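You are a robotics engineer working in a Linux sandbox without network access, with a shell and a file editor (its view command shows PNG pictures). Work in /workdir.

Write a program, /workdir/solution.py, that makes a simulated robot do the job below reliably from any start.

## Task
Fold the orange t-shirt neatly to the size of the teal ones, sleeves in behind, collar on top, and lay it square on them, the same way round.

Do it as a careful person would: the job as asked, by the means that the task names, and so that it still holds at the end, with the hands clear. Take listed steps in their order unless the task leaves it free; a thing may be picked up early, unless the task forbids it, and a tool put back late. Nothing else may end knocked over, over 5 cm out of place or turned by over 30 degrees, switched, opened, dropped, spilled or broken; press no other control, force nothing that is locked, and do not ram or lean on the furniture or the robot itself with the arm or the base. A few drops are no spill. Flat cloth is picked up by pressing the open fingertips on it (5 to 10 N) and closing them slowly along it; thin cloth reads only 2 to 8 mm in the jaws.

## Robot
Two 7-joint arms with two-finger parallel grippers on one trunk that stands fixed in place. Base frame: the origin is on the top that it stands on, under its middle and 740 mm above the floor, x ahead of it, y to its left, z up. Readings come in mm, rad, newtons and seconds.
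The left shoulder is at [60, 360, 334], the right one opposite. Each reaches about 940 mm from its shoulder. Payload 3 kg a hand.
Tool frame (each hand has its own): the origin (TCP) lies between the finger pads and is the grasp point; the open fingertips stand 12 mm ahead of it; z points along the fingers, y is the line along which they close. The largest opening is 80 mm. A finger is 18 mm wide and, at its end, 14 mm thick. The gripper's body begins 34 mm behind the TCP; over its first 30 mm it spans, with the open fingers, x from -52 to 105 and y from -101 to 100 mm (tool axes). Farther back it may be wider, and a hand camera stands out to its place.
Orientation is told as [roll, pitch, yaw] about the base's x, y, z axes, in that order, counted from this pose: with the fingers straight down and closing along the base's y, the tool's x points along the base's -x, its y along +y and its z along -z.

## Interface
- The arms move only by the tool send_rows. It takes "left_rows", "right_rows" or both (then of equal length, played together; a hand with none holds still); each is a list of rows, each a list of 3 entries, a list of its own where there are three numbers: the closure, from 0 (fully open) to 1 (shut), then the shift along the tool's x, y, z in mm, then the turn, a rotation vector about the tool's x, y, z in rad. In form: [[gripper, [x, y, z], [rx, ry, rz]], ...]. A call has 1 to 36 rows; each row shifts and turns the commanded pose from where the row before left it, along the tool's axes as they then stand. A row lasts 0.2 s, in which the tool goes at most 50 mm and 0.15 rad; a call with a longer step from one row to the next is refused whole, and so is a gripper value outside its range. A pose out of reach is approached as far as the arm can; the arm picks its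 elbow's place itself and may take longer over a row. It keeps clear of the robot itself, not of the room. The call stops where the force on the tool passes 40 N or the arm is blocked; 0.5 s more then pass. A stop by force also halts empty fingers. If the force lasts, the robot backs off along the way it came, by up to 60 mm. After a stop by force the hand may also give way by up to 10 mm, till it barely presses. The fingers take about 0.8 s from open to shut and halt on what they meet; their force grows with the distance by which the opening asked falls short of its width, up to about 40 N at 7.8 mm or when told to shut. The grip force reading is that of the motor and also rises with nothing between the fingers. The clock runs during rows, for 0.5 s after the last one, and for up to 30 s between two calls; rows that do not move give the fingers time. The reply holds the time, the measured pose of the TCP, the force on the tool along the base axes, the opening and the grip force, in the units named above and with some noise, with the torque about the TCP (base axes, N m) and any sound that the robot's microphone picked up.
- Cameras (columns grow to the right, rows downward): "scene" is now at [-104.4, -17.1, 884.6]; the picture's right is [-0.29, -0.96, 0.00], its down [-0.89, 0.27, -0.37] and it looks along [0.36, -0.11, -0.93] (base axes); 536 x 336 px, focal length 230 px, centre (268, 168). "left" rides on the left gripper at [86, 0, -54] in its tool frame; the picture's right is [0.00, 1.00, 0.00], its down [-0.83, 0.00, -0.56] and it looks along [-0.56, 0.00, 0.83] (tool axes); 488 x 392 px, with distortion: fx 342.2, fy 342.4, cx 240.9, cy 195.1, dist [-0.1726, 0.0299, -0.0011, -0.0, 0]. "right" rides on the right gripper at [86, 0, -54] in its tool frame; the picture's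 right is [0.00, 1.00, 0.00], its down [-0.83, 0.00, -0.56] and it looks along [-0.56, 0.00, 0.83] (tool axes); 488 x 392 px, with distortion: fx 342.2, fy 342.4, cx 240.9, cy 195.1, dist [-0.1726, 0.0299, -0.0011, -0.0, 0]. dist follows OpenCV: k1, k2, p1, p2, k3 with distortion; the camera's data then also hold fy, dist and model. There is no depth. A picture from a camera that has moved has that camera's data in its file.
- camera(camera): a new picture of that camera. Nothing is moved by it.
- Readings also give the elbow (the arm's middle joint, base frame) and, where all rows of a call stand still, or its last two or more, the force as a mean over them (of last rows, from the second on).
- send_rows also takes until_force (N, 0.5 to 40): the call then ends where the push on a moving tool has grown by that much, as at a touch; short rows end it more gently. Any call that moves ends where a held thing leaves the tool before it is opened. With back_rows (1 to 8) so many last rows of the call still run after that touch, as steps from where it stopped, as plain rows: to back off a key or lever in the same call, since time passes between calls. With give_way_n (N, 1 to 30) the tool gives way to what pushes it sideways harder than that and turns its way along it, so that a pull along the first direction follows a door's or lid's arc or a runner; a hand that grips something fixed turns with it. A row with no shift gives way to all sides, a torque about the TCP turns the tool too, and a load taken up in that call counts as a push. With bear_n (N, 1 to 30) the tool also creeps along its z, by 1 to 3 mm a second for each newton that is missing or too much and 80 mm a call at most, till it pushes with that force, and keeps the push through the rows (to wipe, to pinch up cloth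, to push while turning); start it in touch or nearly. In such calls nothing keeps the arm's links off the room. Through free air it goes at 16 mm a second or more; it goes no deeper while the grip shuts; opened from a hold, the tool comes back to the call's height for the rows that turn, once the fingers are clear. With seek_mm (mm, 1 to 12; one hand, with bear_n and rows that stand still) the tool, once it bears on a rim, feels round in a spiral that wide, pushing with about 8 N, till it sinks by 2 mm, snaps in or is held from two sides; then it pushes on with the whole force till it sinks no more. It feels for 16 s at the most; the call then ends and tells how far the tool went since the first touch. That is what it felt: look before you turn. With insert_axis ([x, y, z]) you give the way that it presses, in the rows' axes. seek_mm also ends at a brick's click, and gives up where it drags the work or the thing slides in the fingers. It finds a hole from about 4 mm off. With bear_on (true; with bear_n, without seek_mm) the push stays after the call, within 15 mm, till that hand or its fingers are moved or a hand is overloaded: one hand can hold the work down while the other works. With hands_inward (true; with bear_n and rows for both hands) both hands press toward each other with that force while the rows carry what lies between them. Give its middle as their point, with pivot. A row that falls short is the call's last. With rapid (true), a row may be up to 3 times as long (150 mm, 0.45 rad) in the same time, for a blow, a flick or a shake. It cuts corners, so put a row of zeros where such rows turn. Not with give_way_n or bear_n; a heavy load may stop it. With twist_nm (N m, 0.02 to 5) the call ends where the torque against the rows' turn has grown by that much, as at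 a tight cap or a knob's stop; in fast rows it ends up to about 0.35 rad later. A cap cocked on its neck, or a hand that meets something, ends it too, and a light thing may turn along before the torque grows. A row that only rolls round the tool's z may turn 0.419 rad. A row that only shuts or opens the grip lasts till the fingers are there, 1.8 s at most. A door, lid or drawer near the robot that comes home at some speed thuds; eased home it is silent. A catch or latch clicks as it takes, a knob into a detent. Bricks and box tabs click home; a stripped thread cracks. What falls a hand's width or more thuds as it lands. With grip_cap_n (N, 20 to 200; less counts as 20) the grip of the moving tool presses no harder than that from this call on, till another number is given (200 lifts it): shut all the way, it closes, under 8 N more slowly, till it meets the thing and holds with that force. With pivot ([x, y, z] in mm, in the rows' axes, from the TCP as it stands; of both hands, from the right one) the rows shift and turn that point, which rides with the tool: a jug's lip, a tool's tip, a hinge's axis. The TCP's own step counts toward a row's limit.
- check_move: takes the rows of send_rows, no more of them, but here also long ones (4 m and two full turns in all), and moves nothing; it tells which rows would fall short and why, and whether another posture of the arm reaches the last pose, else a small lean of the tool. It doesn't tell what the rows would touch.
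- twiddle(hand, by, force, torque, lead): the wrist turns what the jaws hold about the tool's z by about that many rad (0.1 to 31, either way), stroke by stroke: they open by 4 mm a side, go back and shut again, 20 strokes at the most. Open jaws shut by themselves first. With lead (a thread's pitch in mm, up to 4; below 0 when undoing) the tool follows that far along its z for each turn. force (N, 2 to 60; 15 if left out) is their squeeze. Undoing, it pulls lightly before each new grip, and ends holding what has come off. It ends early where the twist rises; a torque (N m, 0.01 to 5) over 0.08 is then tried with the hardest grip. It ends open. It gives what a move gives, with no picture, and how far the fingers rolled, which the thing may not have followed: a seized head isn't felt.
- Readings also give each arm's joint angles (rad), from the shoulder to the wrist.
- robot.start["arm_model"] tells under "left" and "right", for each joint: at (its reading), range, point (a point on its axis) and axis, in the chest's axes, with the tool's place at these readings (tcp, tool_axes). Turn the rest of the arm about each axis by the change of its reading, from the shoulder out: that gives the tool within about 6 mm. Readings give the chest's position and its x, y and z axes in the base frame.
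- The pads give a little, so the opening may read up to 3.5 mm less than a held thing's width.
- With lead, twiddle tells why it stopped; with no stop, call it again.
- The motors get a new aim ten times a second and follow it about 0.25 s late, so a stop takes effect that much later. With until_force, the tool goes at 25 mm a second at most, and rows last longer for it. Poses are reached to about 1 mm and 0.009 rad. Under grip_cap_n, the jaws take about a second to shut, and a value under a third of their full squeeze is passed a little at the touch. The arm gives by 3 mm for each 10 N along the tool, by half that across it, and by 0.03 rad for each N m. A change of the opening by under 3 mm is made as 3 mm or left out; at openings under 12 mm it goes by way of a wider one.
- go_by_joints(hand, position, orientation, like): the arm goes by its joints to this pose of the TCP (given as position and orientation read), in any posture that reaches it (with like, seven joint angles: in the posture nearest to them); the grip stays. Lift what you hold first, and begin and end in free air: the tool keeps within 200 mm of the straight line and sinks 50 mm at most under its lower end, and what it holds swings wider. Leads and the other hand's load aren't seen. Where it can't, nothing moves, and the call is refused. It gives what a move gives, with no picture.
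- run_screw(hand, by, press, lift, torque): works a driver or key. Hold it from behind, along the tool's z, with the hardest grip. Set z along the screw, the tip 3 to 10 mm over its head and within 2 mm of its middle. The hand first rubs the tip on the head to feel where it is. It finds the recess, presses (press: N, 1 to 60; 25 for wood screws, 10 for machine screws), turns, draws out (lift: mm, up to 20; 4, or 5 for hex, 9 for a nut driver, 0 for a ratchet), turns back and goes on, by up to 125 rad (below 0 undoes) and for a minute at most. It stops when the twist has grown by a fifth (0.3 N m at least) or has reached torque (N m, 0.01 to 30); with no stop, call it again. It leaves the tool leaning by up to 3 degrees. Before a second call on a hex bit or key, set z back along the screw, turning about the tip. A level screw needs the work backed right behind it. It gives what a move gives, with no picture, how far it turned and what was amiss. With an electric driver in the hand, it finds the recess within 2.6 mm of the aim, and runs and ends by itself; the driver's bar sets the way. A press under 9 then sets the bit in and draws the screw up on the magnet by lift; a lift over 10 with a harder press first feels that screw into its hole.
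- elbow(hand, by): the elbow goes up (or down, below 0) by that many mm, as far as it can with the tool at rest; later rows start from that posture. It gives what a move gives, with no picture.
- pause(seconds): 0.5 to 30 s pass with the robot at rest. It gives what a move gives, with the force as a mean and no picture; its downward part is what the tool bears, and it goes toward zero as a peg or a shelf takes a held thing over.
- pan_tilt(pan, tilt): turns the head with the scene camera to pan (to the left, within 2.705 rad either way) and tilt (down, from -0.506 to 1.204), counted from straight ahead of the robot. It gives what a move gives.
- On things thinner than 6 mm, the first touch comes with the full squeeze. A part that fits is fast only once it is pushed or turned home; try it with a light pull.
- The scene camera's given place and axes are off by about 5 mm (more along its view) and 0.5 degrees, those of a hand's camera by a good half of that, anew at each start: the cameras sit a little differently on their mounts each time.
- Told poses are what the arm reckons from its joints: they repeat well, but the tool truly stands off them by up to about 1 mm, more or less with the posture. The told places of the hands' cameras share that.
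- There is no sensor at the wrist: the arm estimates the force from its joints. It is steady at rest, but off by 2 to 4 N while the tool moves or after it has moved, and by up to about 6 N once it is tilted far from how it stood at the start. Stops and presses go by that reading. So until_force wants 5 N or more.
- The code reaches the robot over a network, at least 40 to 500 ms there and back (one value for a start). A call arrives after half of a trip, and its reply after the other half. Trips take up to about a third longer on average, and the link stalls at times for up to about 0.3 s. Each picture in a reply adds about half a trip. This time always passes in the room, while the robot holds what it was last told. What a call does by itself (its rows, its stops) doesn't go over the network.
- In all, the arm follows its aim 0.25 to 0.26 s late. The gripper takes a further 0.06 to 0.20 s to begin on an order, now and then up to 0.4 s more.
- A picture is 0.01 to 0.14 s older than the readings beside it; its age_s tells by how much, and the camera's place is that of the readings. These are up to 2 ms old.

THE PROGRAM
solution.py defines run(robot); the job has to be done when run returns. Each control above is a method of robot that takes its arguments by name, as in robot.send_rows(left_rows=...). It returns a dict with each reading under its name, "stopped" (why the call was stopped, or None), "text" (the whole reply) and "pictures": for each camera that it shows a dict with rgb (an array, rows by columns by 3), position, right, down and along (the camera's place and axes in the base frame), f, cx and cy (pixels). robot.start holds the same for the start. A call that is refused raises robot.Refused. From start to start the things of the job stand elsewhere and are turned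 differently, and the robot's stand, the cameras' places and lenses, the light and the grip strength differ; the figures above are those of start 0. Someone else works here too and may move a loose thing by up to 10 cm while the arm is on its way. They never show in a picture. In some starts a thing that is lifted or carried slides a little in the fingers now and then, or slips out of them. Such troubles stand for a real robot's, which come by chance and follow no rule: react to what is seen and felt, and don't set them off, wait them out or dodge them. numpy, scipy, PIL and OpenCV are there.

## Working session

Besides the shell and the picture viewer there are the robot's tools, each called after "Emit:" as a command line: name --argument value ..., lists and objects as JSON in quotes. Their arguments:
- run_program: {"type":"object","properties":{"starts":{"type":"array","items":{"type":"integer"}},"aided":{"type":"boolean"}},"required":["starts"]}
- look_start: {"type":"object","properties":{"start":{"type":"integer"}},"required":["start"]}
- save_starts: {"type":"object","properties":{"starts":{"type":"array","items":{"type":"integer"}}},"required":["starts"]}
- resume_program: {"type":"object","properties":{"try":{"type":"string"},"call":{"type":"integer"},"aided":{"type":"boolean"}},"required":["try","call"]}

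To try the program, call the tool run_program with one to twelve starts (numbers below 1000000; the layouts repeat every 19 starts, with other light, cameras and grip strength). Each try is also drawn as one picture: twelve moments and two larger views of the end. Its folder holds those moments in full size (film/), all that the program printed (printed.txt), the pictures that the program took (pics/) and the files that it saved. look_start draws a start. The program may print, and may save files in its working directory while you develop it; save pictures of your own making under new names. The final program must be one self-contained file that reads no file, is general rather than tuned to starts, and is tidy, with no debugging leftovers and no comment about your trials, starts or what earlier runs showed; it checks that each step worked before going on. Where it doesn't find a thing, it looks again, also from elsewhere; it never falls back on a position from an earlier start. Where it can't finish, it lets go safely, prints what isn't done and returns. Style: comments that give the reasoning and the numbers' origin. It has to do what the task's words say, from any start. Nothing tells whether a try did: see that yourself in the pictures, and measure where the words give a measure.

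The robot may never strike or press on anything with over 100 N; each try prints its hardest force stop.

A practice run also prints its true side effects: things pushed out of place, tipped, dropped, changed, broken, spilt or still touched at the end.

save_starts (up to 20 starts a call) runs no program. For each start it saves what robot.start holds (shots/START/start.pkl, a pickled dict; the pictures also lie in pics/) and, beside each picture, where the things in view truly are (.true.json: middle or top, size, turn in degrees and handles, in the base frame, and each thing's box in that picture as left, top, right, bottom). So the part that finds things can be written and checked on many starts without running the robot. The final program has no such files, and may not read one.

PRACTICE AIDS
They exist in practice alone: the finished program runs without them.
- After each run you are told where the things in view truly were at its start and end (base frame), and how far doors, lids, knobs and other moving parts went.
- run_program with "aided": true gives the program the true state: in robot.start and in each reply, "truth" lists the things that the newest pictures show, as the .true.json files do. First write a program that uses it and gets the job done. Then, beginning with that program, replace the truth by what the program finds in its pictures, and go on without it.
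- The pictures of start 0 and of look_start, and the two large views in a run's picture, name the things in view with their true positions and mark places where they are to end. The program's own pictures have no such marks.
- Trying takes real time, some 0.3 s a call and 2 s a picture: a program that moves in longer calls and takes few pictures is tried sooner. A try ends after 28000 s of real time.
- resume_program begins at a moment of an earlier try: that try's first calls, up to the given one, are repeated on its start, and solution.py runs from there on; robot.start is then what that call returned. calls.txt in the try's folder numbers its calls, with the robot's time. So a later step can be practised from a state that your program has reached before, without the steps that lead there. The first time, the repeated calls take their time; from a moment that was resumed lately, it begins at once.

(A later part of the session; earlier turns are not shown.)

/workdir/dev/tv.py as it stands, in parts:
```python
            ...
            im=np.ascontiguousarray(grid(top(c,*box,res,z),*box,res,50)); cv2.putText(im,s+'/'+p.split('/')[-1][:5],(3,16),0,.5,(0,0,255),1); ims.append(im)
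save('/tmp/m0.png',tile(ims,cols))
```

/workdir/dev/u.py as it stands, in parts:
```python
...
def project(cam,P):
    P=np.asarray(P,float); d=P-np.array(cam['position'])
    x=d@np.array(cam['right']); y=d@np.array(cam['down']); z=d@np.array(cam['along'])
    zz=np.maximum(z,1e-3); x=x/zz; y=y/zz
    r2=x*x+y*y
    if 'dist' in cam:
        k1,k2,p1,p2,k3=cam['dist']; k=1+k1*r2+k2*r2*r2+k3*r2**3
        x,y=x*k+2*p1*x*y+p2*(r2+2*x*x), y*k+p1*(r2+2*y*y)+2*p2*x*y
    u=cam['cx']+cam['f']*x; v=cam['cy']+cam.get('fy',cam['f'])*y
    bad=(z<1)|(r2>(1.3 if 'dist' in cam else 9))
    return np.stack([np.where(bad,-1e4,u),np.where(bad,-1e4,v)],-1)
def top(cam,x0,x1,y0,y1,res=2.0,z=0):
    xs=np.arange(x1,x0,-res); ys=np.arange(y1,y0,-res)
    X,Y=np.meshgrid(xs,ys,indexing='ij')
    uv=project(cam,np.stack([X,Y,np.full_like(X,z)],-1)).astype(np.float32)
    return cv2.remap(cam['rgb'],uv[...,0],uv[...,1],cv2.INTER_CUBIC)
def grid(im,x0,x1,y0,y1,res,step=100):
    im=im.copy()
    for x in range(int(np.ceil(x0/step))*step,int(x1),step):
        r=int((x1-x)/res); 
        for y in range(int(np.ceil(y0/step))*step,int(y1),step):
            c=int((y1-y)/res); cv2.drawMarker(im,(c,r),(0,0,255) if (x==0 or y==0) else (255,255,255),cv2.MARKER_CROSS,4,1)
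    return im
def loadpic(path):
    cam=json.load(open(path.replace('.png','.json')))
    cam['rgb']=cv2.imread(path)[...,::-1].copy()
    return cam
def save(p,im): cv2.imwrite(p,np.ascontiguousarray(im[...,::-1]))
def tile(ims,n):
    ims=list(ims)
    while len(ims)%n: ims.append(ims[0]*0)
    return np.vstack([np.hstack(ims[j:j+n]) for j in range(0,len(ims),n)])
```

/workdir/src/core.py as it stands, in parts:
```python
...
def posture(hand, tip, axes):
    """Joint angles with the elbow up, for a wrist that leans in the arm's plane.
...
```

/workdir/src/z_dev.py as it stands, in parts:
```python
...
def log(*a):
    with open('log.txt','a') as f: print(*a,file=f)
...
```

Emit:
run_program --starts '[57,58,59,60,62,63,65,66,67,68,72,74]' --aided true

```text
start 57: the program ran to its end; ended at 194 s after 119 calls; force stops 0; side effects: tee pile was pushed out of place; picture: runs/063_start57/film.png
truly, at the start (base frame, mm): orange t-shirt middle [232.0, -69.0, 22.0], its own corners (two of the hem, then the upper outer ends) [[279.0, -39.0, 3.0], [229.0, -75.0, 2.0], [191.0, -12.0, 1.0], [291.0, -177.0, 2.0]], the middle of its top edge [191.0, -110.0, 2.0], 22% lying open; folded teal t-shirt middle [290.0, 264.0, 31.0], turned 88.0 degrees; folded teal t-shirt middle [280.0, 263.0, 10.0], turned 85.0 degrees
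truly, at the end (base frame, mm): orange t-shirt middle [298.0, -108.0, 13.0], its own corners (two of the hem, then the upper outer ends) [[177.0, -114.0, 8.0], [250.0, -10.0, 41.0], [371.0, -138.0, 36.0], [397.0, -118.0, 11.0]], the middle of its top edge [456.0, -122.0, 2.0], 38% lying open; folded teal t-shirt middle [296.0, 165.0, 31.0], turned 93.0 degrees; folded teal t-shirt middle [284.0, 160.0, 10.0], turned 92.0 degrees

start 58: the program ran to its end; ended at 93 s after 49 calls; force stops 0; side effects: kite tee is still touched; picture: runs/063_start58/film.png
truly, at the start (base frame, mm): orange t-shirt middle [226.0, 44.0, 22.0], its own corners (two of the hem, then the upper outer ends) [[281.0, 49.0, 3.0], [220.0, 40.0, 2.0], [216.0, 114.0, 1.0], [228.0, -79.0, 2.0]], the middle of its top edge [171.0, 27.0, 2.0], 22% lying open; folded teal t-shirt middle [289.0, 472.0, 31.0], turned 93.0 degrees; folded teal t-shirt middle [278.0, 466.0, 10.0], turned 91.0 degrees
truly, at the end (base frame, mm): orange t-shirt middle [277.0, -47.0, 30.0], its own corners (two of the hem, then the upper outer ends) [[189.0, -178.0, 11.0], [206.0, 19.0, 198.0], [333.0, 181.0, 7.0], [389.0, -195.0, 16.0]], the middle of its top edge [451.0, -47.0, 5.0], 63% lying open; nail brush middle [-160.0, -310.0, 17.0], turned 102.0 degrees

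start 59: the program ran to its end; ended at 200 s after 100 calls; force stops 0; side effects: tee pile was pushed out of place; picture: runs/063_start59/film.png
truly, at the start (base frame, mm): orange t-shirt middle [295.0, 92.0, 22.0], its own corners (two of the hem, then the upper outer ends) [[345.0, 116.0, 3.0], [291.0, 86.0, 2.0], [262.0, 154.0, 1.0], [341.0, -22.0, 2.0]], the middle of its top edge [250.0, 57.0, 2.0], 22% lying open; folded teal t-shirt middle [292.0, 431.0, 31.0], turned 91.0 degrees; folded teal t-shirt middle [282.0, 426.0, 10.0], turned 89.0 degrees
truly, at the end (base frame, mm): orange t-shirt middle [280.0, -81.0, 13.0], its own corners (two of the hem, then the upper outer ends) [[214.0, -139.0, 32.0], [251.0, -19.0, 6.0], [350.0, -100.0, 17.0], [396.0, -153.0, 33.0]], the middle of its top edge [445.0, -61.0, 2.0], 40% lying open; folded teal t-shirt middle [302.0, 174.0, 31.0], turned 94.0 degrees; folded teal t-shirt middle [290.0, 168.0, 10.0], turned 93.0 degrees

start 60: the program ran to its end; ended at 181 s after 99 calls; force stops 1, the hardest at 40 N; side effects: tee pile was pushed out of place; picture: runs/063_start60/film.png
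truly, at the start (base frame, mm): orange t-shirt middle [256.0, -8.0, 22.0], its own corners (two of the hem, then the upper outer ends) [[302.0, 23.0, 3.0], [253.0, -15.0, 2.0], [213.0, 48.0, 1.0], [318.0, -114.0, 2.0]], the middle of its top edge [216.0, -50.0, 2.0], 22% lying open; folded teal t-shirt middle [282.0, 493.0, 31.0], turned 60.0 degrees
truly, at the end (base frame, mm): orange t-shirt middle [267.0, -99.0, 15.0], its own corners (two of the hem, then the upper outer ends) [[255.0, -165.0, 9.0], [194.0, -47.0, 22.0], [332.0, -117.0, 44.0], [352.0, -102.0, 13.0]], the middle of its top edge [430.0, -91.0, 2.0], 34% lying open; folded teal t-shirt middle [360.0, 452.0, 31.0], turned 64.0 degrees; folded teal t-shirt middle [351.0, 447.0, 10.0], turned 60.0 degrees; soap box middle [-150.0, 500.0, 17.0], turned 81.0 degrees; laundry pod tub middle [-130.0, 680.0, 58.0], turned 94.0 degrees; lid middle [-130.0, 680.0, 114.0], turned 94.0 degrees

start 62: the program ran to its end; ended at 347 s after 187 calls; force stops 0; side effects: none; picture: runs/063_start62/film.png
truly, at the start (base frame, mm): orange t-shirt middle [210.0, 5.0, 22.0], its own corners (two of the hem, then the upper outer ends) [[263.0, 24.0, 3.0], [206.0, 0.0, 2.0], [184.0, 70.0, 1.0], [243.0, -113.0, 2.0]], the middle of its top edge [161.0, -25.0, 2.0], 22% lying open; folded teal t-shirt middle [334.0, 326.0, 31.0], turned 100.0 degrees; folded teal t-shirt middle [323.0, 314.0, 10.0], turned 97.0 degrees
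truly, at the end (base frame, mm): orange t-shirt middle [337.0, 309.0, 59.0], its own corners (two of the hem, then the upper outer ends) [[237.0, 301.0, 43.0], [240.0, 356.0, 53.0], [318.0, 384.0, 58.0], [281.0, 218.0, 17.0]], the middle of its top edge [253.0, 267.0, 62.0], 25% lying open; folded teal t-shirt middle [344.0, 330.0, 31.0], turned 92.0 degrees; folded teal t-shirt middle [333.0, 322.0, 10.0], turned 91.0 degrees

start 63: the program ran to its end; ended at 283 s after 158 calls; force stops 0; side effects: none; picture: runs/063_start63/film.png
truly, at the start (base frame, mm): orange t-shirt middle [199.0, 16.0, 22.0], its own corners (two of the hem, then the upper outer ends) [[239.0, 54.0, 3.0], [197.0, 9.0, 2.0], [148.0, 64.0, 1.0], [278.0, -79.0, 2.0]], the middle of its top edge [167.0, -32.0, 2.0], 22% lying open; folded teal t-shirt middle [290.0, 408.0, 31.0], turned 101.0 degrees; folded teal t-shirt middle [279.0, 396.0, 10.0], turned 98.0 degrees
truly, at the end (base frame, mm): orange t-shirt middle [296.0, 407.0, 55.0], its own corners (two of the hem, then the upper outer ends) [[229.0, 406.0, 53.0], [186.0, 485.0, 48.0], [271.0, 407.0, 56.0], [270.0, 334.0, 51.0]], the middle of its top edge [203.0, 414.0, 72.0], 26% lying open; folded teal t-shirt middle [305.0, 414.0, 31.0], turned 97.0 degrees; folded teal t-shirt middle [293.0, 405.0, 10.0], turned 96.0 degrees

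start 65: the program ran to its end; ended at 232 s after 124 calls; force stops 0; side effects: tee pile was pushed out of place; kite tee is still touched; picture: runs/063_start65/film.png
truly, at the start (base frame, mm): orange t-shirt middle [316.0, 21.0, 22.0], its own corners (two of the hem, then the upper outer ends) [[367.0, 43.0, 3.0], [311.0, 16.0, 2.0], [285.0, 84.0, 1.0], [356.0, -95.0, 2.0]], the middle of its top edge [269.0, -12.0, 2.0], 22% lying open; folded teal t-shirt middle [276.0, 472.0, 31.0], turned 82.0 degrees; folded teal t-shirt middle [267.0, 476.0, 10.0], turned 79.0 degrees
truly, at the end (base frame, mm): orange t-shirt middle [193.0, 181.0, 365.0], its own corners (two of the hem, then the upper outer ends) [[96.0, 149.0, 181.0], [130.0, 224.0, 143.0], [206.0, 192.0, 437.0], [201.0, 130.0, 522.0]], the middle of its top edge [229.0, 190.0, 499.0], 11% lying open

start 66: the program ran to its end; ended at 26 s after 22 calls; force stops 0; side effects: none; picture: runs/063_start66/film.png
truly, at the start (base frame, mm): orange t-shirt middle [269.0, 4.0, 22.0], its own corners (two of the hem, then the upper outer ends) [[325.0, 5.0, 3.0], [263.0, 0.0, 2.0], [264.0, 74.0, 1.0], [264.0, -119.0, 2.0]], the middle of its top edge [213.0, -10.0, 2.0], 21% lying open; folded teal t-shirt middle [312.0, 253.0, 31.0], turned 89.0 degrees; folded teal t-shirt middle [302.0, 251.0, 10.0], turned 86.0 degrees
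truly, at the end (base frame, mm): orange t-shirt middle [269.0, 4.0, 22.0], its own corners (two of the hem, then the upper outer ends) [[325.0, 5.0, 3.0], [263.0, 0.0, 2.0], [264.0, 74.0, 1.0], [264.0, -119.0, 2.0]], the middle of its top edge [213.0, -10.0, 2.0], 21% lying open; folded teal t-shirt middle [312.0, 253.0, 31.0], turned 89.0 degrees; folded teal t-shirt middle [302.0, 251.0, 10.0], turned 86.0 degrees

start 67: the program ran to its end; ended at 359 s after 178 calls; force stops 0; side effects: none; picture: runs/063_start67/film.png
truly, at the start (base frame, mm): orange t-shirt middle [193.0, 124.0, 22.0], its own corners (two of the hem, then the upper outer ends) [[230.0, 165.0, 3.0], [192.0, 117.0, 2.0], [138.0, 167.0, 1.0], [280.0, 37.0, 1.0]], the middle of its top edge [166.0, 73.0, 2.0], 21% lying open; folded teal t-shirt middle [274.0, 495.0, 31.0], turned 87.0 degrees; folded teal t-shirt middle [264.0, 495.0, 10.0], turned 84.0 degrees
truly, at the end (base frame, mm): orange t-shirt middle [271.0, 489.0, 55.0], its own corners (two of the hem, then the upper outer ends) [[197.0, 506.0, 48.0], [179.0, 590.0, 45.0], [265.0, 477.0, 51.0], [189.0, 464.0, 60.0]], the middle of its top edge [165.0, 503.0, 47.0], 30% lying open; folded teal t-shirt middle [275.0, 497.0, 31.0], turned 86.0 degrees

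start 68: the program ran to its end; ended at 329 s after 153 calls; force stops 1, the hardest at 40 N; side effects: none; picture: runs/063_start68/film.png
truly, at the start (base frame, mm): orange t-shirt middle [271.0, 30.0, 22.0], its own corners (two of the hem, then the upper outer ends) [[321.0, 54.0, 3.0], [267.0, 24.0, 2.0], [237.0, 91.0, 1.0], [317.0, -84.0, 2.0]], the middle of its top edge [226.0, -6.0, 2.0], 22% lying open
truly, at the end (base frame, mm): orange t-shirt middle [319.0, 472.0, 57.0], its own corners (two of the hem, then the upper outer ends) [[235.0, 442.0, 52.0], [210.0, 462.0, 46.0], [323.0, 467.0, 64.0], [290.0, 470.0, 57.0]], the middle of its top edge [267.0, 472.0, 71.0], 25% lying open; folded teal t-shirt middle [314.0, 480.0, 31.0], turned 103.0 degrees; folded teal t-shirt middle [304.0, 470.0, 10.0], turned 102.0 degrees

start 72: the program ran to its end; ended at 440 s after 213 calls; force stops 7, the hardest at 40 N; side effects: none; picture: runs/063_start72/film.png
truly, at the start (base frame, mm): orange t-shirt middle [202.0, 158.0, 22.0], its own corners (two of the hem, then the upper outer ends) [[257.0, 167.0, 3.0], [197.0, 154.0, 2.0], [187.0, 227.0, 1.0], [213.0, 36.0, 2.0]], the middle of its top edge [148.0, 137.0, 2.0], 22% lying open; folded teal t-shirt middle [167.0, 544.0, 31.0], turned 82.0 degrees
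truly, at the end (base frame, mm): orange t-shirt middle [202.0, -31.0, 17.0], its own corners (two of the hem, then the upper outer ends) [[153.0, -69.0, 27.0], [163.0, 6.0, 23.0], [257.0, -55.0, 24.0], [287.0, -9.0, 11.0]], the middle of its top edge [349.0, -30.0, 2.0], 31% lying open; folded teal t-shirt middle [198.0, 546.0, 10.0], turned 83.0 degrees; folded teal t-shirt middle [207.0, 541.0, 31.0], turned 85.0 degrees; soap box middle [-250.0, 600.0, 17.0], turned 81.0 degrees; laundry pod tub middle [-230.0, 780.0, 58.0], turned 94.0 degrees; lid middle [-230.0, 780.0, 114.0], turned 94.0 degrees

start 74: the program ran to its end; ended at 203 s after 104 calls; force stops 2, the hardest at 40 N; side effects: none; picture: runs/063_start74/film.png
truly, at the start (base frame, mm): orange t-shirt middle [273.0, 190.0, 22.0], its own corners (two of the hem, then the upper outer ends) [[325.0, 208.0, 3.0], [268.0, 185.0, 2.0], [247.0, 256.0, 1.0], [303.0, 71.0, 2.0]], the middle of its top edge [223.0, 161.0, 2.0], 22% lying open; folded teal t-shirt middle [242.0, 575.0, 31.0], turned 89.0 degrees; folded teal t-shirt middle [232.0, 573.0, 10.0], turned 87.0 degrees
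truly, at the end (base frame, mm): orange t-shirt middle [257.0, -68.0, 17.0], its own corners (two of the hem, then the upper outer ends) [[232.0, -115.0, 27.0], [225.0, -23.0, 19.0], [333.0, -86.0, 15.0], [357.0, -100.0, 36.0]], the middle of its top edge [404.0, -57.0, 2.0], 34% lying open; folded teal t-shirt middle [268.0, 576.0, 31.0], turned 91.0 degrees; folded teal t-shirt middle [258.0, 572.0, 10.0], turned 88.0 degrees; soap box middle [-200.0, 600.0, 17.0], turned 81.0 degrees; laundry pod tub middle [-180.0, 780.0, 58.0], turned 94.0 degrees; lid middle [-180.0, 780.0, 114.0], turned 94.0 degrees
```

```bash
cd /workdir/runs; cat > ../dev/lg.sh <<'E'
r=$1; shift
for s in $@; do echo "=== $s"; grep -E "^(edge|collar|crease|strip|pile|route|lower|head|==|TROUBLE|REFUSED|CANT|ATTEMPT)|stopped" /workdir/runs/${r}_start$s/log.txt | sed 's/\(\.[0-9][0-9]\)[0-9]*/\1/g; s/ hand would fall short//; s/(1 is at the shoulder)//; s/; another posture.*//; s/(None, None)//' | cut -c1-${W:-190}; done
E
sh ../dev/lg.sh 063 57 58 59 60 65 66 72 74 | grep -v "^collar"
```

```text
=== 57
edge 490.0 True -100.0 [289.97  262.40]
edge variant 0 ['D']
pile [289.97, 262.48, -0.04] goal [290.0, 351.85, -0.04] 213.0 176.0
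route 289 [('l', 1, 0.45, 0, 89, [293.37, 351.72, -0.04])]
pile [295.16, 352.85, -0.04] goal [290.0, 351.85, -0.04] 212.0 175.0
== flat
crease -1 [104.21 101.05]
crease -1 [92.36 87.03 ]
crease 1 [96.69  99.61]
crease 1 [88.70 99.08]
crease 1 [ 73.62  101.70]
strip -105.95 106.54
== sleeves
pile [295.16, 352.85, -0.04] goal [305.0, 158.93, -0.03] 212.0 175.0
route 515 [('l', 3, 0.3, 0, 194, [292.75, 159.08, 0.02])]
TROUBLE the left arm is stuck
=== 58
edge 493.0 True -100.0 [292.22 469.65]
edge variant 1 ['A']
send t=92.4 r=728 l [200  21 205] F0 g3.4 u-112 q[ 0.7 -0.4  0.6  2.8  0.3  0.8 -0.6] r [ 200 -219  204] F1 g0.0 u-169 q[ 0.3 -0.6  0.2  2.9  0.4  1.4 -1.3] stopped in row 31 (right hand): t
TROUBLE stopped in row 31 (right hand): the held thing left the tool; the commanded pose is now the measured one
=== 59
edge 497.0 True -100.0 [292.08 429.18]
edge variant 2 ['B']
== flat
crease -1 [ 0.         97.07]
crease -1 [ 0.         85.53]
crease 1 [101.98 102.91]
crease 1 [91.41 83.57 ]
strip -102.28 102.48
== sleeves
pile [292.24, 429.06, 0.03] goal [380.0, 168.22, -0.03] 217.0 179.0
route 1038 [('l', 3, 0.3, 0, 261, [299.28, 168.34, 0.03]), ('r', 0, 0.3, 0, 81, [380.0, 168.22, -0.03])]
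TROUBLE the left arm is stuck
=== 60
edge 494.0 True -100.0 [283.45 486.12]
edge variant 3 ['C']
== flat
crease -1 [  0.         100.05]
crease -1 [85.67 88.13]
crease 1 [82.72 88.01]
strip -92.88 92.20
== sleeves
pile [284.05, 485.84, -0.52] goal [380.0, 125.18, -0.03] 217.0 178.0
route 1051 [('l', 0, 0.3, 0.15, 171, [438.1, 412.57, -0.37]), ('l', 3, 0.45, 0, 293, [380.0, 125.18, -0.03])]
send t=174.6 r=1137 l [240 496  12] F-0 g50.2 u114 q[-2.4 -0.6  2.   3.   1.7  0.9 -2.5] stopped in row 9 (left hand): the force on the tool passed its limit at 40 N (the readings
TROUBLE the left arm is stuck
=== 65
edge 498.0 True -100.0 [278.82 471.86]
edge variant 8 ['D']
== flat
crease -1 [100.19   98.82]
crease -1 [92.51 86.79]
crease 1 [ 97.97 107.05]
crease 1 [93.00 87.45]
strip -102.47 97.16
== sleeves
pile [278.43, 472.64, -0.15] goal [305.0, 181.77, -0.03] 213.0 176.0
route 854 [('l', 3, 0.45, 0, 90, [278.58, 382.64, 0.15]), ('l', 3, 0.45, 0, 202, [295.42, 180.97, 0.01])]
pile [283.26, 391.51, 0.22] goal [305.0, 181.77, -0.03] 213.0 176.0
route 467 [('l', 3, 0.45, 0, 211, [293.94, 181.21, -0.12])]
pile [294.87, 189.29, -0.07] goal [305.0, 181.77, -0.03] 213.0 175.0
== beside
head error [-5.32 -7.14] 38808.0
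send t=232.2 r=1451 l [213 245 497] F-1 g4.6 u-276 q[ 0.2 -1.   0.1  2.4  0.3  2.  -1.3] r [192 114 500] F-1 g7.4 u-110 q[ 0.8 -0.5  0.3  2.2  0.6  1.1 -0.5] stopped in row 13 (left hand): t
TROUBLE stopped in row 13 (left hand): the arm was blocked (upper arm on something outside); the commanded pose is now the measured one
=== 66
edge 488.0 True -99.0 [313.05 251.78]
edge variant 9 ['B']
pile [313.28, 251.81, -0.02] goal [313.05, 351.83, -0.03] 214.0 176.0
TROUBLE there is no way to slide the pile
=== 72
edge 398.0 True -38.40 [176.18 537.63]
edge variant 15 ['C']
REFUSED go_by_joints right [277. 198. 390.] it found no way there; nothing moved
send t=91.4 r=568 l [317 149   3] F0 g36.1 u68 q[ 0.7  0.3  0.   2.9 -0.  -0.   0. ] r [ 346 -134    3] F3 g35.8 u76 q[ 0.6  0.3  0.   2.8 -0.   0.  -0.2] stopped in row 2 (right hand): the 
== flat
crease -1 [ 97.87 102.31]
crease -1 [94.16 86.37 ]
crease 1 [93.71  95.74]
crease 1 [90.76 87.43]
strip -97.60 103.57
== sleeves
pile [176.51, 537.68, -0.13] goal [332.0, 189.34, -0.03] 215.0 178.0
route 1158 [('l', 0, 0.3, 0.15, 166, [342.06, 524.65, -0.03]), ('l', 3, 0.45, 0, 335, [332.0, 189.34, -0.03])]
CANT left: row 3, 4, 5, 6, 7, 10, 11, 12, 13 (row 3: joint 1, 4 at its end ; short by 7.0 mm and 0.03 rad
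CANT left: row 3, 4, 5, 6, 7, 10, 11, 12, 13 (row 3: joint 1, 4 at its end ; short by 7.0 mm and 0.03 rad
CANT left: row 3, 4, 5, 6, 7, 10 (row 3: joint 1, 4 at its end ; short by 7.0 mm and 0.03 rad
CANT left: row 3, 4, 5, 6, 7, 10 (row 3: joint 1, 4 at its end ; short by 7.0 mm and 0.03 rad
pile [176.51, 537.68, -0.13] goal [332.0, 189.34, -0.03] 215.0 178.0
route 1534 [('l', 2, 0.45, 0, 90, [87.24, 549.08, -0.13]), ('l', 0, 0.3, 0.15, 256, [342.19, 529.02, -0.03]), ('l', 3, 0.45, 0, 340, [332.0, 189.34, -0.03])]
pile [105.19, 547.22, -0.1] goal [332.0, 189.34, -0.03] 216.0 179.0
route 1224 [('l', 0, 0.3, 0.15, 238, [342.27, 531.65, -0.03]), ('l', 3, 0.45, 0, 342, [332.0, 189.34, -0.03])]
send t=237.5 r=1186 l [ 33 565  12] F1 g49.8 u-22 q[-1.8  0.2  0.2  3.   0.9  0.3 -2.7] stopped in row 7 (left hand): the force on the tool passed its limit at 40 N (the readings
pile [169.23, 538.32, -0.11] goal [332.0, 189.34, -0.03] 215.0 177.0
route 1453 [('l', 2, 0.45, 0, 45, [124.49, 543.16, -0.11]), ('l', 0, 0.3, 0.15, 218, [342.17, 528.14, -0.03]), ('l', 3, 0.45, 0, 339, [332.0, 189.34, -0.03])]
pile [141.23, 541.67, -0.08] goal [332.0, 189.34, -0.03] 216.0 178.0
route 1481 [('l', 2, 0.45, 0, 45, [96.37, 545.21, -0.08]), ('l', 0, 0.3, 0.15, 246, [342.28, 531.83, -0.03]), ('l', 3, 0.45, 0, 343, [332.0, 189.34, -0.03])]
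pile [114.57, 543.88, -0.05] goal [332.0, 189.34, -0.03] 216.0 178.0
route 1216 [('l', 0, 0.3, 0.15, 228, [342.38, 535.11, -0.03]), ('l', 3, 0.45, 0, 346, [332.0, 189.34, -0.03])]
send t=282.6 r=1245 l [ 11 561  12] F0 g49.8 u-42 q[-2.2  0.2  0.4  3.   0.8  0.3 -2.6] stopped in row 5 (left hand): the force on the tool passed its limit at 40 N (the readings
pile [148.12, 540.71, -0.05] goal [332.0, 189.34, -0.03] 215.0 178.0
route 1474 [('l', 2, 0.45, 0, 45, [103.17, 542.89, -0.05]), ('l', 0, 0.3, 0.15, 239, [342.33, 533.51, -0.03]), ('l', 3, 0.45, 0, 344, [332.0, 189.34, -0.03])]
pile [120.86, 544.18, 0.0] goal [332.0, 189.34, -0.03] 216.0 178.0
route 1207 [('l', 0, 0.45, 0.15, 222, [342.56, 541.36, -0.03]), ('l', 3, 0.45, 0, 352, [332.0, 189.34, -0.03])]
send t=317.0 r=1283 l [ 26 557  14] F3 g49.8 u-25 q[-1.9  0.2  0.   3.   1.   0.5 -2.8] stopped in row 6 (left hand): the force on the tool passed its limit at 40 N (the readings
pile [157.86, 537.94, -0.05] goal [332.0, 189.34, -0.03] 215.0 178.0
route 1573 [('l', 2, 0.45, 0, 90, [68.0, 542.86, -0.05]), ('l', 0, 0.3, 0.15, 275, [342.26, 531.23, -0.03]), ('l', 3, 0.45, 0, 342, [332.0, 189.34, -0.03])]
pile [86.19, 550.55, 0.01] goal [332.0, 189.34, -0.03] 217.0 179.0
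route 1238 [('l', 0, 0.3, 0.15, 257, [342.78, 548.53, -0.03]), ('l', 3, 0.45, 0, 359, [332.0, 189.34, -0.03])]
send t=350.6 r=1323 l [  1 552  12] F0 g49.6 u-30 q[-2.   0.1  0.2  3.   0.9  0.3 -2.7] stopped in row 6 (left hand): the force on the tool passed its limit at 40 N (the readings
pile [173.65, 548.4, -0.1] goal [332.0, 189.34, -0.03] 272.0 184.0
route 1439 [('l', 2, 0.45, 0, 45, [128.89, 552.98, -0.1]), ('l', 0, 0.3, 0.15, 214, [342.49, 538.86, -0.03]), ('l', 3, 0.45, 0, 350, [332.0, 189.34, -0.03])]
pile [141.14, 548.07, -0.07] goal [332.0, 189.34, -0.03] 227.0 178.0
route 1474 [('l', 2, 0.45, 0, 45, [96.25, 551.24, -0.07]), ('l', 0, 0.3, 0.15, 247, [342.49, 538.87, -0.03]), ('l', 3, 0.45, 0, 350, [332.0, 189.34, -0.03])]
pile [113.93, 550.19, -0.06] goal [332.0, 189.34, -0.03] 216.0 179.0
route 1211 [('l', 0, 0.3, 0.15, 229, [342.51, 539.63, -0.03]), ('l', 3, 0.45, 0, 350, [332.0, 189.34, -0.03])]
send t=395.0 r=1379 l [ 12 569  11] F1 g49.8 u-23 q[-1.8  0.2  0.1  3.   0.9  0.3 -2.7] stopped in row 5 (left hand): the force on the tool passed its limit at 40 N (the readings
pile [148.89, 544.09, -0.09] goal [332.0, 189.34, -0.03] 215.0 178.0
route 1469 [('l', 2, 0.45, 0, 45, [104.07, 548.01, -0.09]), ('l', 0, 0.3, 0.15, 239, [342.34, 534.04, -0.03]), ('l', 3, 0.45, 0, 345, [332.0, 189.34, -0.03])]
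pile [121.93, 546.63, -0.07] goal [332.0, 189.34, -0.03] 216.0 179.0
route 1206 [('l', 0, 0.3, 0.15, 221, [342.4, 535.97, -0.03]), ('l', 3, 0.45, 0, 347, [332.0, 189.34, -0.03])]
send t=428.9 r=1422 l [ 81 559  12] F-0 g50.4 u-36 q[-2.1  0.2  0.6  3.   1.1  0.2 -2.6] stopped in row 10 (left hand): the force on the tool passed its limit at 40 N (the reading
TROUBLE the left arm is stuck
=== 74
edge 451.0 True -80.5 [245.92 577.85]
edge variant 17 ['A']
REFUSED go_by_joints right [354. 234. 390.] it found no way there; nothing moved
SHUT 1.0 left joints allow a turn about the tool's z of: [4.53, -2.96] | right joints allow a turn about the tool's z of: [3.31, -4.18] | stops so far: 1, the hardest at 40 N | stopped in ro
send t=93.0 r=600 l [340 114   3] F7 g15.7 u76 q[ 0.7  0.4  0.   2.7 -0.   0.  -0. ] r [ 372 -166    3] F2 g7.5 u82 q[ 0.5  0.3  0.   2.8  0.   0.  -0.4] stopped in row 1 (left hand): the fo
== flat
crease -1 [101.56 102.05 ]
crease -1 [95.22 85.92 ]
crease 1 [97.96 99.34]
crease 1 [93.18 84.91]
strip -102.21 97.04
== sleeves
pile [245.86, 577.83, -0.01] goal [380.0, 163.59, -0.03] 214.0 178.0
route 1095 [('l', 0, 0.45, 0, 147, [392.35, 575.11, -0.03]), ('l', 3, 0.45, 0, 412, [380.0, 163.59, -0.03])]
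send t=195.5 r=1128 l [140 588  10] F-0 g50.0 u-117 q[-2.5  0.5  1.1  2.9  1.7  0.1 -3.1] stopped in row 5 (left hand): the force on the tool passed its limit at 40 N (the readings
TROUBLE the left arm is stuck
```

```bash
cd /workdir/runs; for s in 57 59 60 74; do echo "== $s"; tail -16 063_start$s/log.txt | grep -v "teal\|^pic" | cut -c1-330; done; tail -12 063_start57/calls.txt | cut -c1-250
```

```text
== 57
pile [295.16, 352.85, -0.04] goal [305.0, 158.93, -0.03] 212.0 175.0
route 515 [('l', 3, 0.3, 0, 194, [292.75, 159.08, 0.02])]
jump t=177.9 r=1040 r [ 440 -480  320] F-1 g64.0 u-143 q[-0.3 -0.5 -0.   2.5 -0.   1.1 -0.8] 
jump t=180.8 r=1043 l [299 487 120] F2 g64.0 u-75 q[-0.4 -0.2 -0.2  2.9  0.2  0.8 -2.4] 
send t=182.5 r=1044 l [299 487   5] F-0 g80.0 u65 q[-0.3  0.2 -0.1  2.9  1.   0.4 -3.1] 
send t=186.3 r=1050 l [290 261   6] F0 g80.0 u71 q[ 0.1  0.3  0.3  2.8  2.   0.2 -3.1] 
send t=188.8 r=1053 l [289 286  90] F0 g80.0 u65 q[-1.2  0.7  1.5  2.7  2.3 -0.6 -3.6]  left hand out of reach, approached as far as the arm can: row 5 (row 5: joint 6, 7 at its end (1 is at the shoulder); short by 12.0 mm and 0.105 rad)
elbo t=189.8 r=1054 l [289 286  90] F0 g80.0 u65 q[-1.2  0.7  1.5  2.7  2.3 -0.6 -3.6] 
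send t=190.7 r=1055 l [289 285  90] F0 g80.0 u66 q[-1.2  0.7  1.5  2.7  2.3 -0.6 -3.6]  left hand out of reach, approached as far as the arm can: row 2 (row 2: joint 6, 7 at its end (1 is at the shoulder); short by 13.0 mm and 0.122 rad)
elbo t=191.6 r=1056 l [289 285  90] F0 g80.0 u66 q[-1.2  0.7  1.5  2.7  2.3 -0.6 -3.6] 
send t=192.7 r=1057 l [288 285  90] F1 g80.0 u67 q[-1.2  0.7  1.5  2.7  2.3 -0.6 -3.6]  left hand out of reach, approached as far as the arm can: row 2 (row 2: joint 6, 7 at its end (1 is at the shoulder); short by 13.0 mm and 0.122 rad)
elbo t=193.6 r=1058 l [288 285  90] F0 g80.0 u67 q[-1.2  0.7  1.5  2.7  2.3 -0.6 -3.6] 
TROUBLE the left arm is stuck
== 59
pile [292.24, 429.06, 0.03] goal [380.0, 168.22, -0.03] 217.0 179.0
route 1038 [('l', 3, 0.3, 0, 261, [299.28, 168.34, 0.03]), ('r', 0, 0.3, 0, 81, [380.0, 168.22, -0.03])]
jump t=184.2 r=1088 l [289 563 120] F-1 g64.4 u-57 q[-0.6 -0.2 -0.2  2.9  0.3  0.7 -2.6] 
send t=186.3 r=1090 l [289 563   5] F-0 g79.9 u61 q[-0.6  0.3 -0.1  2.8  0.8  0.4 -3. ] 
send t=191.3 r=1099 l [296 271   5] F-2 g79.9 u85 q[-0.2  0.3  0.6  2.8  2.   0.1 -3.2] 
send t=193.9 r=1103 l [296 295  88] F-1 g79.9 u57 q[-1.2  0.7  1.5  2.7  2.3 -0.6 -3.6]  left hand out of reach, approached as far as the arm can: row 5 (row 5: joint 6, 7 at its end (1 is at the shoulder); short by 14.0 mm and 0.122 rad)
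elbo t=195.0 r=1104 l [296 295  88] F-1 g79.9 u58 q[-1.2  0.7  1.5  2.7  2.3 -0.6 -3.6] 
send t=196.2 r=1106 l [296 295  88] F-1 g79.9 u58 q[-1.2  0.7  1.5  2.7  2.3 -0.6 -3.6]  left hand out of reach, approached as far as the arm can: row 2 (row 2: joint 6, 7 at its end (1 is at the shoulder); short by 14.0 mm and 0.122 rad)
elbo t=197.3 r=1107 l [296 295  88] F-1 g79.9 u58 q[-1.2  0.7  1.5  2.7  2.3 -0.6 -3.6] 
send t=198.5 r=1108 l [294 294  88] F-1 g79.9 u61 q[-1.2  0.7  1.5  2.7  2.3 -0.6 -3.6]  left hand out of reach, approached as far as the arm can: row 2 (row 2: joint 6, 7 at its end (1 is at the shoulder); short by 14.0 mm and 0.122 rad)
elbo t=199.6 r=1109 l [294 294  88] F-1 g79.9 u61 q[-1.2  0.7  1.5  2.7  2.3 -0.6 -3.6] 
TROUBLE the left arm is stuck
== 60
pile [284.05, 485.84, -0.52] goal [380.0, 125.18, -0.03] 217.0 178.0
route 1051 [('l', 0, 0.3, 0.15, 171, [438.1, 412.57, -0.37]), ('l', 3, 0.45, 0, 293, [380.0, 125.18, -0.03])]
jump t=168.5 r=1131 l [147 555 120] F-0 g64.5 u-39 q[-1.1 -0.2 -0.2  2.9  0.2  1.  -1.9] 
send t=172.2 r=1134 l [148 555  10] F0 g50.2 u167 q[-2.9 -0.6  2.   2.9  1.5  0.9 -2.9] 
send t=174.6 r=1137 l [240 496  12] F-0 g50.2 u114 q[-2.4 -0.6  2.   3.   1.7  0.9 -2.5] stopped in row 9 (left hand): the force on the tool passed its limit at 40 N (the readings
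send t=175.7 r=1138 l [240 498  45] F-1 g50.2 u68 q[-2.1 -0.5  1.6  3.   1.6  0.8 -2.4]  left hand out of reach, approached as far as the arm can: row 2 (row 2: joint 4 at its end (1 is at the shoulder); short by 31.0 mm and 0.0 rad)
elbo t=176.7 r=1139 l [240 498  45] F1 g50.2 u53 q[-2.1 -0.4  1.6  3.   1.5  0.7 -2.4] 
send t=177.7 r=1140 l [241 498  46] F-0 g50.2 u66 q[-2.1 -0.5  1.6  3.   1.6  0.9 -2.4]  left hand out of reach, approached as far as the arm can: row 1 (row 1: joint 4 at its end (1 is at the shoulder); short by 28.0 mm and 0.0 rad)
elbo t=178.7 r=1141 l [241 498  46] F0 g50.2 u60 q[-2.1 -0.5  1.6  3.   1.6  0.8 -2.4] 
send t=179.6 r=1142 l [242 500  48] F-0 g50.2 u69 q[-2.1 -0.6  1.6  3.   1.6  0.9 -2.4]  left hand out of reach, approached as far as the arm can: row 1 (row 1: joint 4 at its end (1 is at the shoulder); short by 27.0 mm and 0.0 rad)
elbo t=180.7 r=1143 l [242 499  48] F0 g50.2 u57 q[-2.1 -0.5  1.6  3.   1.5  0.8 -2.4] 
TROUBLE the left arm is stuck
== 74
pile [245.86, 577.83, -0.01] goal [380.0, 163.59, -0.03] 214.0 178.0
route 1095 [('l', 0, 0.45, 0, 147, [392.35, 575.11, -0.03]), ('l', 3, 0.45, 0, 412, [380.0, 163.59, -0.03])]
jump t=189.3 r=1121 l [ 93 591 120] F-2 g63.8 u-11 q[-1.6 -0.2 -0.1  2.9  0.4  1.  -1.9] 
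send t=193.8 r=1125 l [ 92 590  10] F-2 g50.0 u-124 q[-2.7  0.4  1.1  3.   1.2  0.1 -2.9] 
send t=195.5 r=1128 l [140 588  10] F-0 g50.0 u-117 q[-2.5  0.5  1.1  2.9  1.7  0.1 -3.1] stopped in row 5 (left hand): the force on the tool passed its limit at 40 N (the readings
send t=197.1 r=1130 l [140 589  56] F-1 g50.0 u81 q[-2.7 -0.3  1.4  3.   1.6  0.8 -2.7]  left hand out of reach, approached as far as the arm can: row 2 (row 2: joint 4 at its end (1 is at the shoulder); short by 20.0 mm and 0.0 rad)
elbo t=198.2 r=1132 l [140 589  56] F-0 g50.0 u67 q[-2.6 -0.3  1.4  3.   1.5  0.7 -2.7] 
send t=199.2 r=1133 l [140 591  58] F-1 g50.0 u89 q[-2.6 -0.4  1.4  3.   1.6  0.8 -2.7]  left hand out of reach, approached as far as the arm can: row 1 (row 1: joint 4 at its end (1 is at the shoulder); short by 17.0 mm and 0.0 rad)
elbo t=200.4 r=1135 l [140 591  58] F-1 g50.0 u77 q[-2.6 -0.3  1.4  3.   1.6  0.7 -2.7] 
send t=201.4 r=1136 l [140 592  59] F-1 g50.0 u96 q[-2.6 -0.4  1.4  3.   1.6  0.8 -2.7]  left hand out of reach, approached as far as the arm can: row 1 (row 1: joint 4 at its end (1 is at the shoulder); short by 16.0 mm and 0.0 rad)
elbo t=202.5 r=1138 l [140 591  59] F-0 g50.0 u83 q[-2.6 -0.3  1.4  3.   1.6  0.8 -2.7] 
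TROUBLE the left arm is stuck
108 177.9 s go_by_joints
109 180.8 s go_by_joints
110 180.9 s check_move
111 182.5 s send_rows
112 186.3 s send_rows
113 188.8 s send_rows
114 189.8 s elbow
115 190.7 s send_rows
116 191.6 s elbow
117 192.7 s send_rows
118 193.6 s elbow
119 193.6 s camera
```

```bash
cd /workdir/runs; sh ../dev/lg.sh 063 62 63 67 68 | grep -v "^collar"; for s in 62 63 67 68; do echo $s $(ls 063_start$s/pics | grep png | tr '\n' ' ' | sed 's/.png//g' | cut -d' ' -f26-); done
```

```text
=== 62
edge 493.0 True -100.0 [332.23 324.40 ]
edge variant 5 ['A']
pile [332.2, 324.44, 0.17] goal [332.23, 367.61, 0.18] 216.0 179.0
route 243 [('l', 1, 0.45, 0, 43, [324.76, 366.29, 0.18])]
pile [324.89, 367.27, 0.18] goal [332.23, 367.61, 0.18] 216.0 178.0
== flat
crease -1 [102.14 100.30]
crease -1 [94.30 87.85]
crease 1 [95.69 93.69]
crease 1 [89.69 85.70]
strip -96.29 95.69
== sleeves
pile [324.89, 367.27, 0.18] goal [380.0, 156.3, -0.03] 216.0 178.0
route 698 [('l', 3, 0.45, 0, 210, [340.86, 157.47, -0.03]), ('r', 0, 0.3, 0, 39, [380.0, 156.3, -0.03])]
pile [344.01, 162.04, 0.03] goal [380.0, 156.3, -0.03] 216.0 178.0
route 282 [('r', 0, 0.3, 0, 36, [380.0, 162.02, -0.03])]
pile [385.03, 162.04, 0.0] goal [380.0, 156.3, -0.03] 216.0 178.0
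== beside
head error [6.64 7.25] 38948.0
lower half 26 [-91.  91.]
lower half 14 [-81.  83.]
edges [ -8. -33.  -9.  67.] (array([419.60, 125.48 ]), None)
== folded
pile [385.03, 162.04, 0.0] goal [332.2, 324.44, 0.17] 216.0 178.0
route 604 [('l', 2, 0.45, 0, 39, [346.33, 162.0, 0.0]), ('l', 1, 0.45, 0, 163, [332.2, 324.44, 0.17])]
pile [347.86, 127.29, 0.04] goal [332.2, 324.44, 0.17] 221.0 241.0
route 398 [('l', 1, 0.45, 0, 198, [336.38, 324.68, 0.07])]
pile [340.03, 298.01, 0.08] goal [332.2, 324.44, 0.17] 221.0 229.0
route 227 [('l', 1, 0.45, 0, 27, [337.94, 324.89, 0.07])]
pile [339.92, 297.03, 0.07] goal [332.2, 324.44, 0.17] 220.0 231.0
route 228 [('r', 1, 0.45, 0, 28, [337.88, 324.85, 0.07])]
pile [339.62, 300.54, 0.07] goal [332.2, 324.44, 0.17] 220.0 225.0
== home
=== 63
edge 444.0 True -75.2 [293.62 406.54]
edge variant 6 ['D']
== flat
crease -1 [102.66 101.95]
crease -1 [92.75 86.96]
crease 1 [93.98 91.00]
crease 1 [90.10 86.66]
strip -98.97 105.24
== sleeves
pile [293.57, 406.83, 0.18] goal [305.0, 155.91, -0.03] 219.0 181.0
route 498 [('l', 3, 0.45, 0, 251, [300.71, 155.78, -0.12])]
pile [301.71, 161.83, -0.08] goal [305.0, 155.91, -0.03] 219.0 181.0
== beside
head error [0.15 5.18] 38392.0
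lower half 7 [-67. 106.]
lower half 2 [-93.  92.]
lower half 2 [-93.  92.]
edges [  9. -20.   4.  12.] (array([303.84, 144.05]), array([ 0.97 , -0.21]))
== folded
pile [301.71, 161.83, -0.08] goal [293.57, 406.83, 0.18] 219.0 181.0
route 446 [('l', 1, 0.45, 0, 245, [302.24, 406.81, 0.08])]
pile [289.94, 403.39, -0.04] goal [293.57, 406.83, 0.18] 241.0 194.0
route 507 [('l', 1, 0.45, 0, 39, [288.42, 441.9, 0.11]), ('l', 3, 0.45, 0, 35, [293.57, 406.83, 0.18])]
pile [296.98, 440.07, -0.0] goal [293.57, 406.83, 0.18] 240.0 194.0
route 244 [('l', 3, 0.45, 0, 33, [298.22, 407.01, 0.08])]
pile [297.74, 409.4, 0.04] goal [293.57, 406.83, 0.18] 239.0 194.0
== home
=== 67
edge 446.0 True -76.80 [273.10 491.05]
edge variant 10 ['C']
REFUSED go_by_joints right [270. 166. 390.] it found no way there; nothing moved
== flat
crease -1 [  0.         106.33]
crease -1 [87.38 85.64]
crease 1 [96.98 98.56 ]
crease 1 [86.99 85.78]
strip -108.91 100.68
== sleeves
pile [272.73, 491.22, -0.05] goal [380.0, 160.34, -0.03] 215.0 176.0
route 1252 [('l', 3, 0.45, 0, 90, [281.81, 401.68, 0.25]), ('l', 3, 0.45, 0, 240, [305.98, 163.26, -0.05]), ('r', 0, 0.3, 0, 74, [380.0, 160.34, -0.03])]
pile [283.91, 407.8, 0.31] goal [380.0, 160.34, -0.03] 214.0 177.0
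route 842 [('l', 3, 0.45, 0, 248, [318.02, 162.2, -0.03]), ('r', 0, 0.3, 0, 62, [380.0, 160.34, -0.03])]
pile [316.24, 167.95, 0.01] goal [380.0, 160.34, -0.03] 214.0 178.0
route 365 [('r', 0, 0.3, 0, 63, [379.65, 170.18, 0.06])]
pile [380.74, 172.75, 0.06] goal [380.0, 160.34, -0.03] 214.0 177.0
== beside
head error [2.23 1.37] 37512.0
lower half -12 [-78. 110.]
lower half -19 [-96. 107.]
lower half -19 [-91. 101.]
lower half -7 [-91. 102.]
edges [ -6. -14.  15.  14.] (array([415.79, 157.98]), array([0.99, 0.09]))
== folded
pile [380.74, 172.75, 0.06] goal [272.73, 491.22, -0.05] 214.0 177.0
route 814 [('l', 1, 0.45, 0, 320, [360.34, 491.87, 0.06]), ('l', 2, 0.45, 0, 88, [272.73, 491.22, -0.05])]
pile [362.56, 376.01, 0.03] goal [272.73, 491.22, -0.05] 218.0 216.0
route 603 [('l', 1, 0.45, 0, 111, [363.72, 486.76, -0.05]), ('l', 2, 0.45, 0, 91, [272.73, 491.22, -0.05])]
pile [363.46, 484.97, -0.08] goal [272.73, 491.22, -0.05] 213.0 218.0
route 291 [('l', 2, 0.45, 0, 91, [272.88, 492.93, -0.1])]
pile [268.6, 492.25, -0.08] goal [272.73, 491.22, -0.05] 218.0 218.0
== home
=== 68
edge 494.0 True -100.0 [312.38 478.65]
edge variant 11 ['B']
send t=95.0 r=603 l [339 109   3] F4 g35.9 u73 q[ 0.7  0.4  0.   2.7 -0.   0.   0. ] r [ 373 -164    3] F1 g36.1 u81 q[ 0.6  0.3  0.   2.8 -0.   0.  -0.4] stopped in row 2 (left hand): the f
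== flat
crease -1 [105.97 102.19]
crease -1 [91.98 83.27]
crease 1 [90.84 90.84]
crease 1 [90.84 82.84]
strip -95.15 96.84
== sleeves
pile [313.16, 479.56, 0.21] goal [380.0, 177.15, -0.03] 214.0 176.0
route 747 [('l', 3, 0.45, 0, 130, [350.0, 355.41, 0.36]), ('l', 3, 0.45, 0, 181, [380.0, 177.15, -0.03])]
pile [351.77, 356.05, 0.41] goal [380.0, 177.15, -0.03] 214.0 176.0
route 392 [('l', 3, 0.45, 0, 181, [390.27, 179.39, 0.02])]
pile [390.08, 181.59, 0.06] goal [380.0, 177.15, -0.03] 213.0 176.0
== beside
head error [-3.81 -5.64] 36952.0
lower half 0 [-96.  58.]
lower half 0 [-96.  57.]
edges [ -6. -11.  -2.   3.] (array([427.23, 177.39]), array([0.99, 0.09]))
== folded
pile [390.08, 181.59, 0.06] goal [313.16, 479.56, 0.21] 213.0 176.0
route 718 [('l', 1, 0.45, 0, 134, [362.33, 312.47, 0.36]), ('l', 1, 0.45, 0, 174, [313.16, 479.56, 0.21])]
pile [356.21, 300.66, 0.29] goal [313.16, 479.56, 0.21] 217.0 186.0
route 384 [('l', 1, 0.45, 0, 184, [305.98, 477.52, 0.26])]
pile [314.74, 470.14, 0.19] goal [313.16, 479.56, 0.21] 216.0 185.0
== home
62 120_left 122_left 128_right 137_left 148_left 150_scene 152_right 155_left 171_scene 175_scene 178_scene 179_right 181_right 183_right 188_left 195_left 203_left 210_left 220_left
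63 120_left 122_scene 124_right 127_left 145_scene 149_scene 151_scene 154_scene 155_right 157_right 159_right 163_left 171_left 179_left 187_left
67 123_left 132_left 142_left 145_scene 147_right 150_left 167_scene 171_scene 175_scene 177_scene 180_scene 181_right 183_right 185_right 189_left 197_left 205_left 212_left
68 124_left 133_left 135_scene 137_right 140_left 157_scene 159_scene 162_scene 163_right 165_right 166_right 170_left 178_left 186_left
```

```bash
cd /workdir/dev; python - <<'E'
import glob,cv2
from u import *
ims=[]
for s,ns in ((62,(179,181,183,188)),(63,(155,157,159,163)),(67,(181,183,185,189)),(68,(163,165,166,170))):
    for n in ns:
        p=glob.glob(f'/workdir/runs/063_start{s}/pics/{n:03d}_*.png')[0]; c=loadpic(p)
        if n==ns[-1]:
            x,y=c['position'][:2]; box=(x-135,x+135,y-168,y+168); im=grid(top(c,*box,336/488,52),*box,336/488,50); im=cv2.resize(im,(488,392))
        else: im=c['rgb']
        im=np.ascontiguousarray(im); cv2.putText(im,f'{s}/{n}',(3,16),0,.5,(0,0,255),1); ims.append(im)
save('/tmp/m0.png',tile(ims,4))
E
```

```text
(no output)
```

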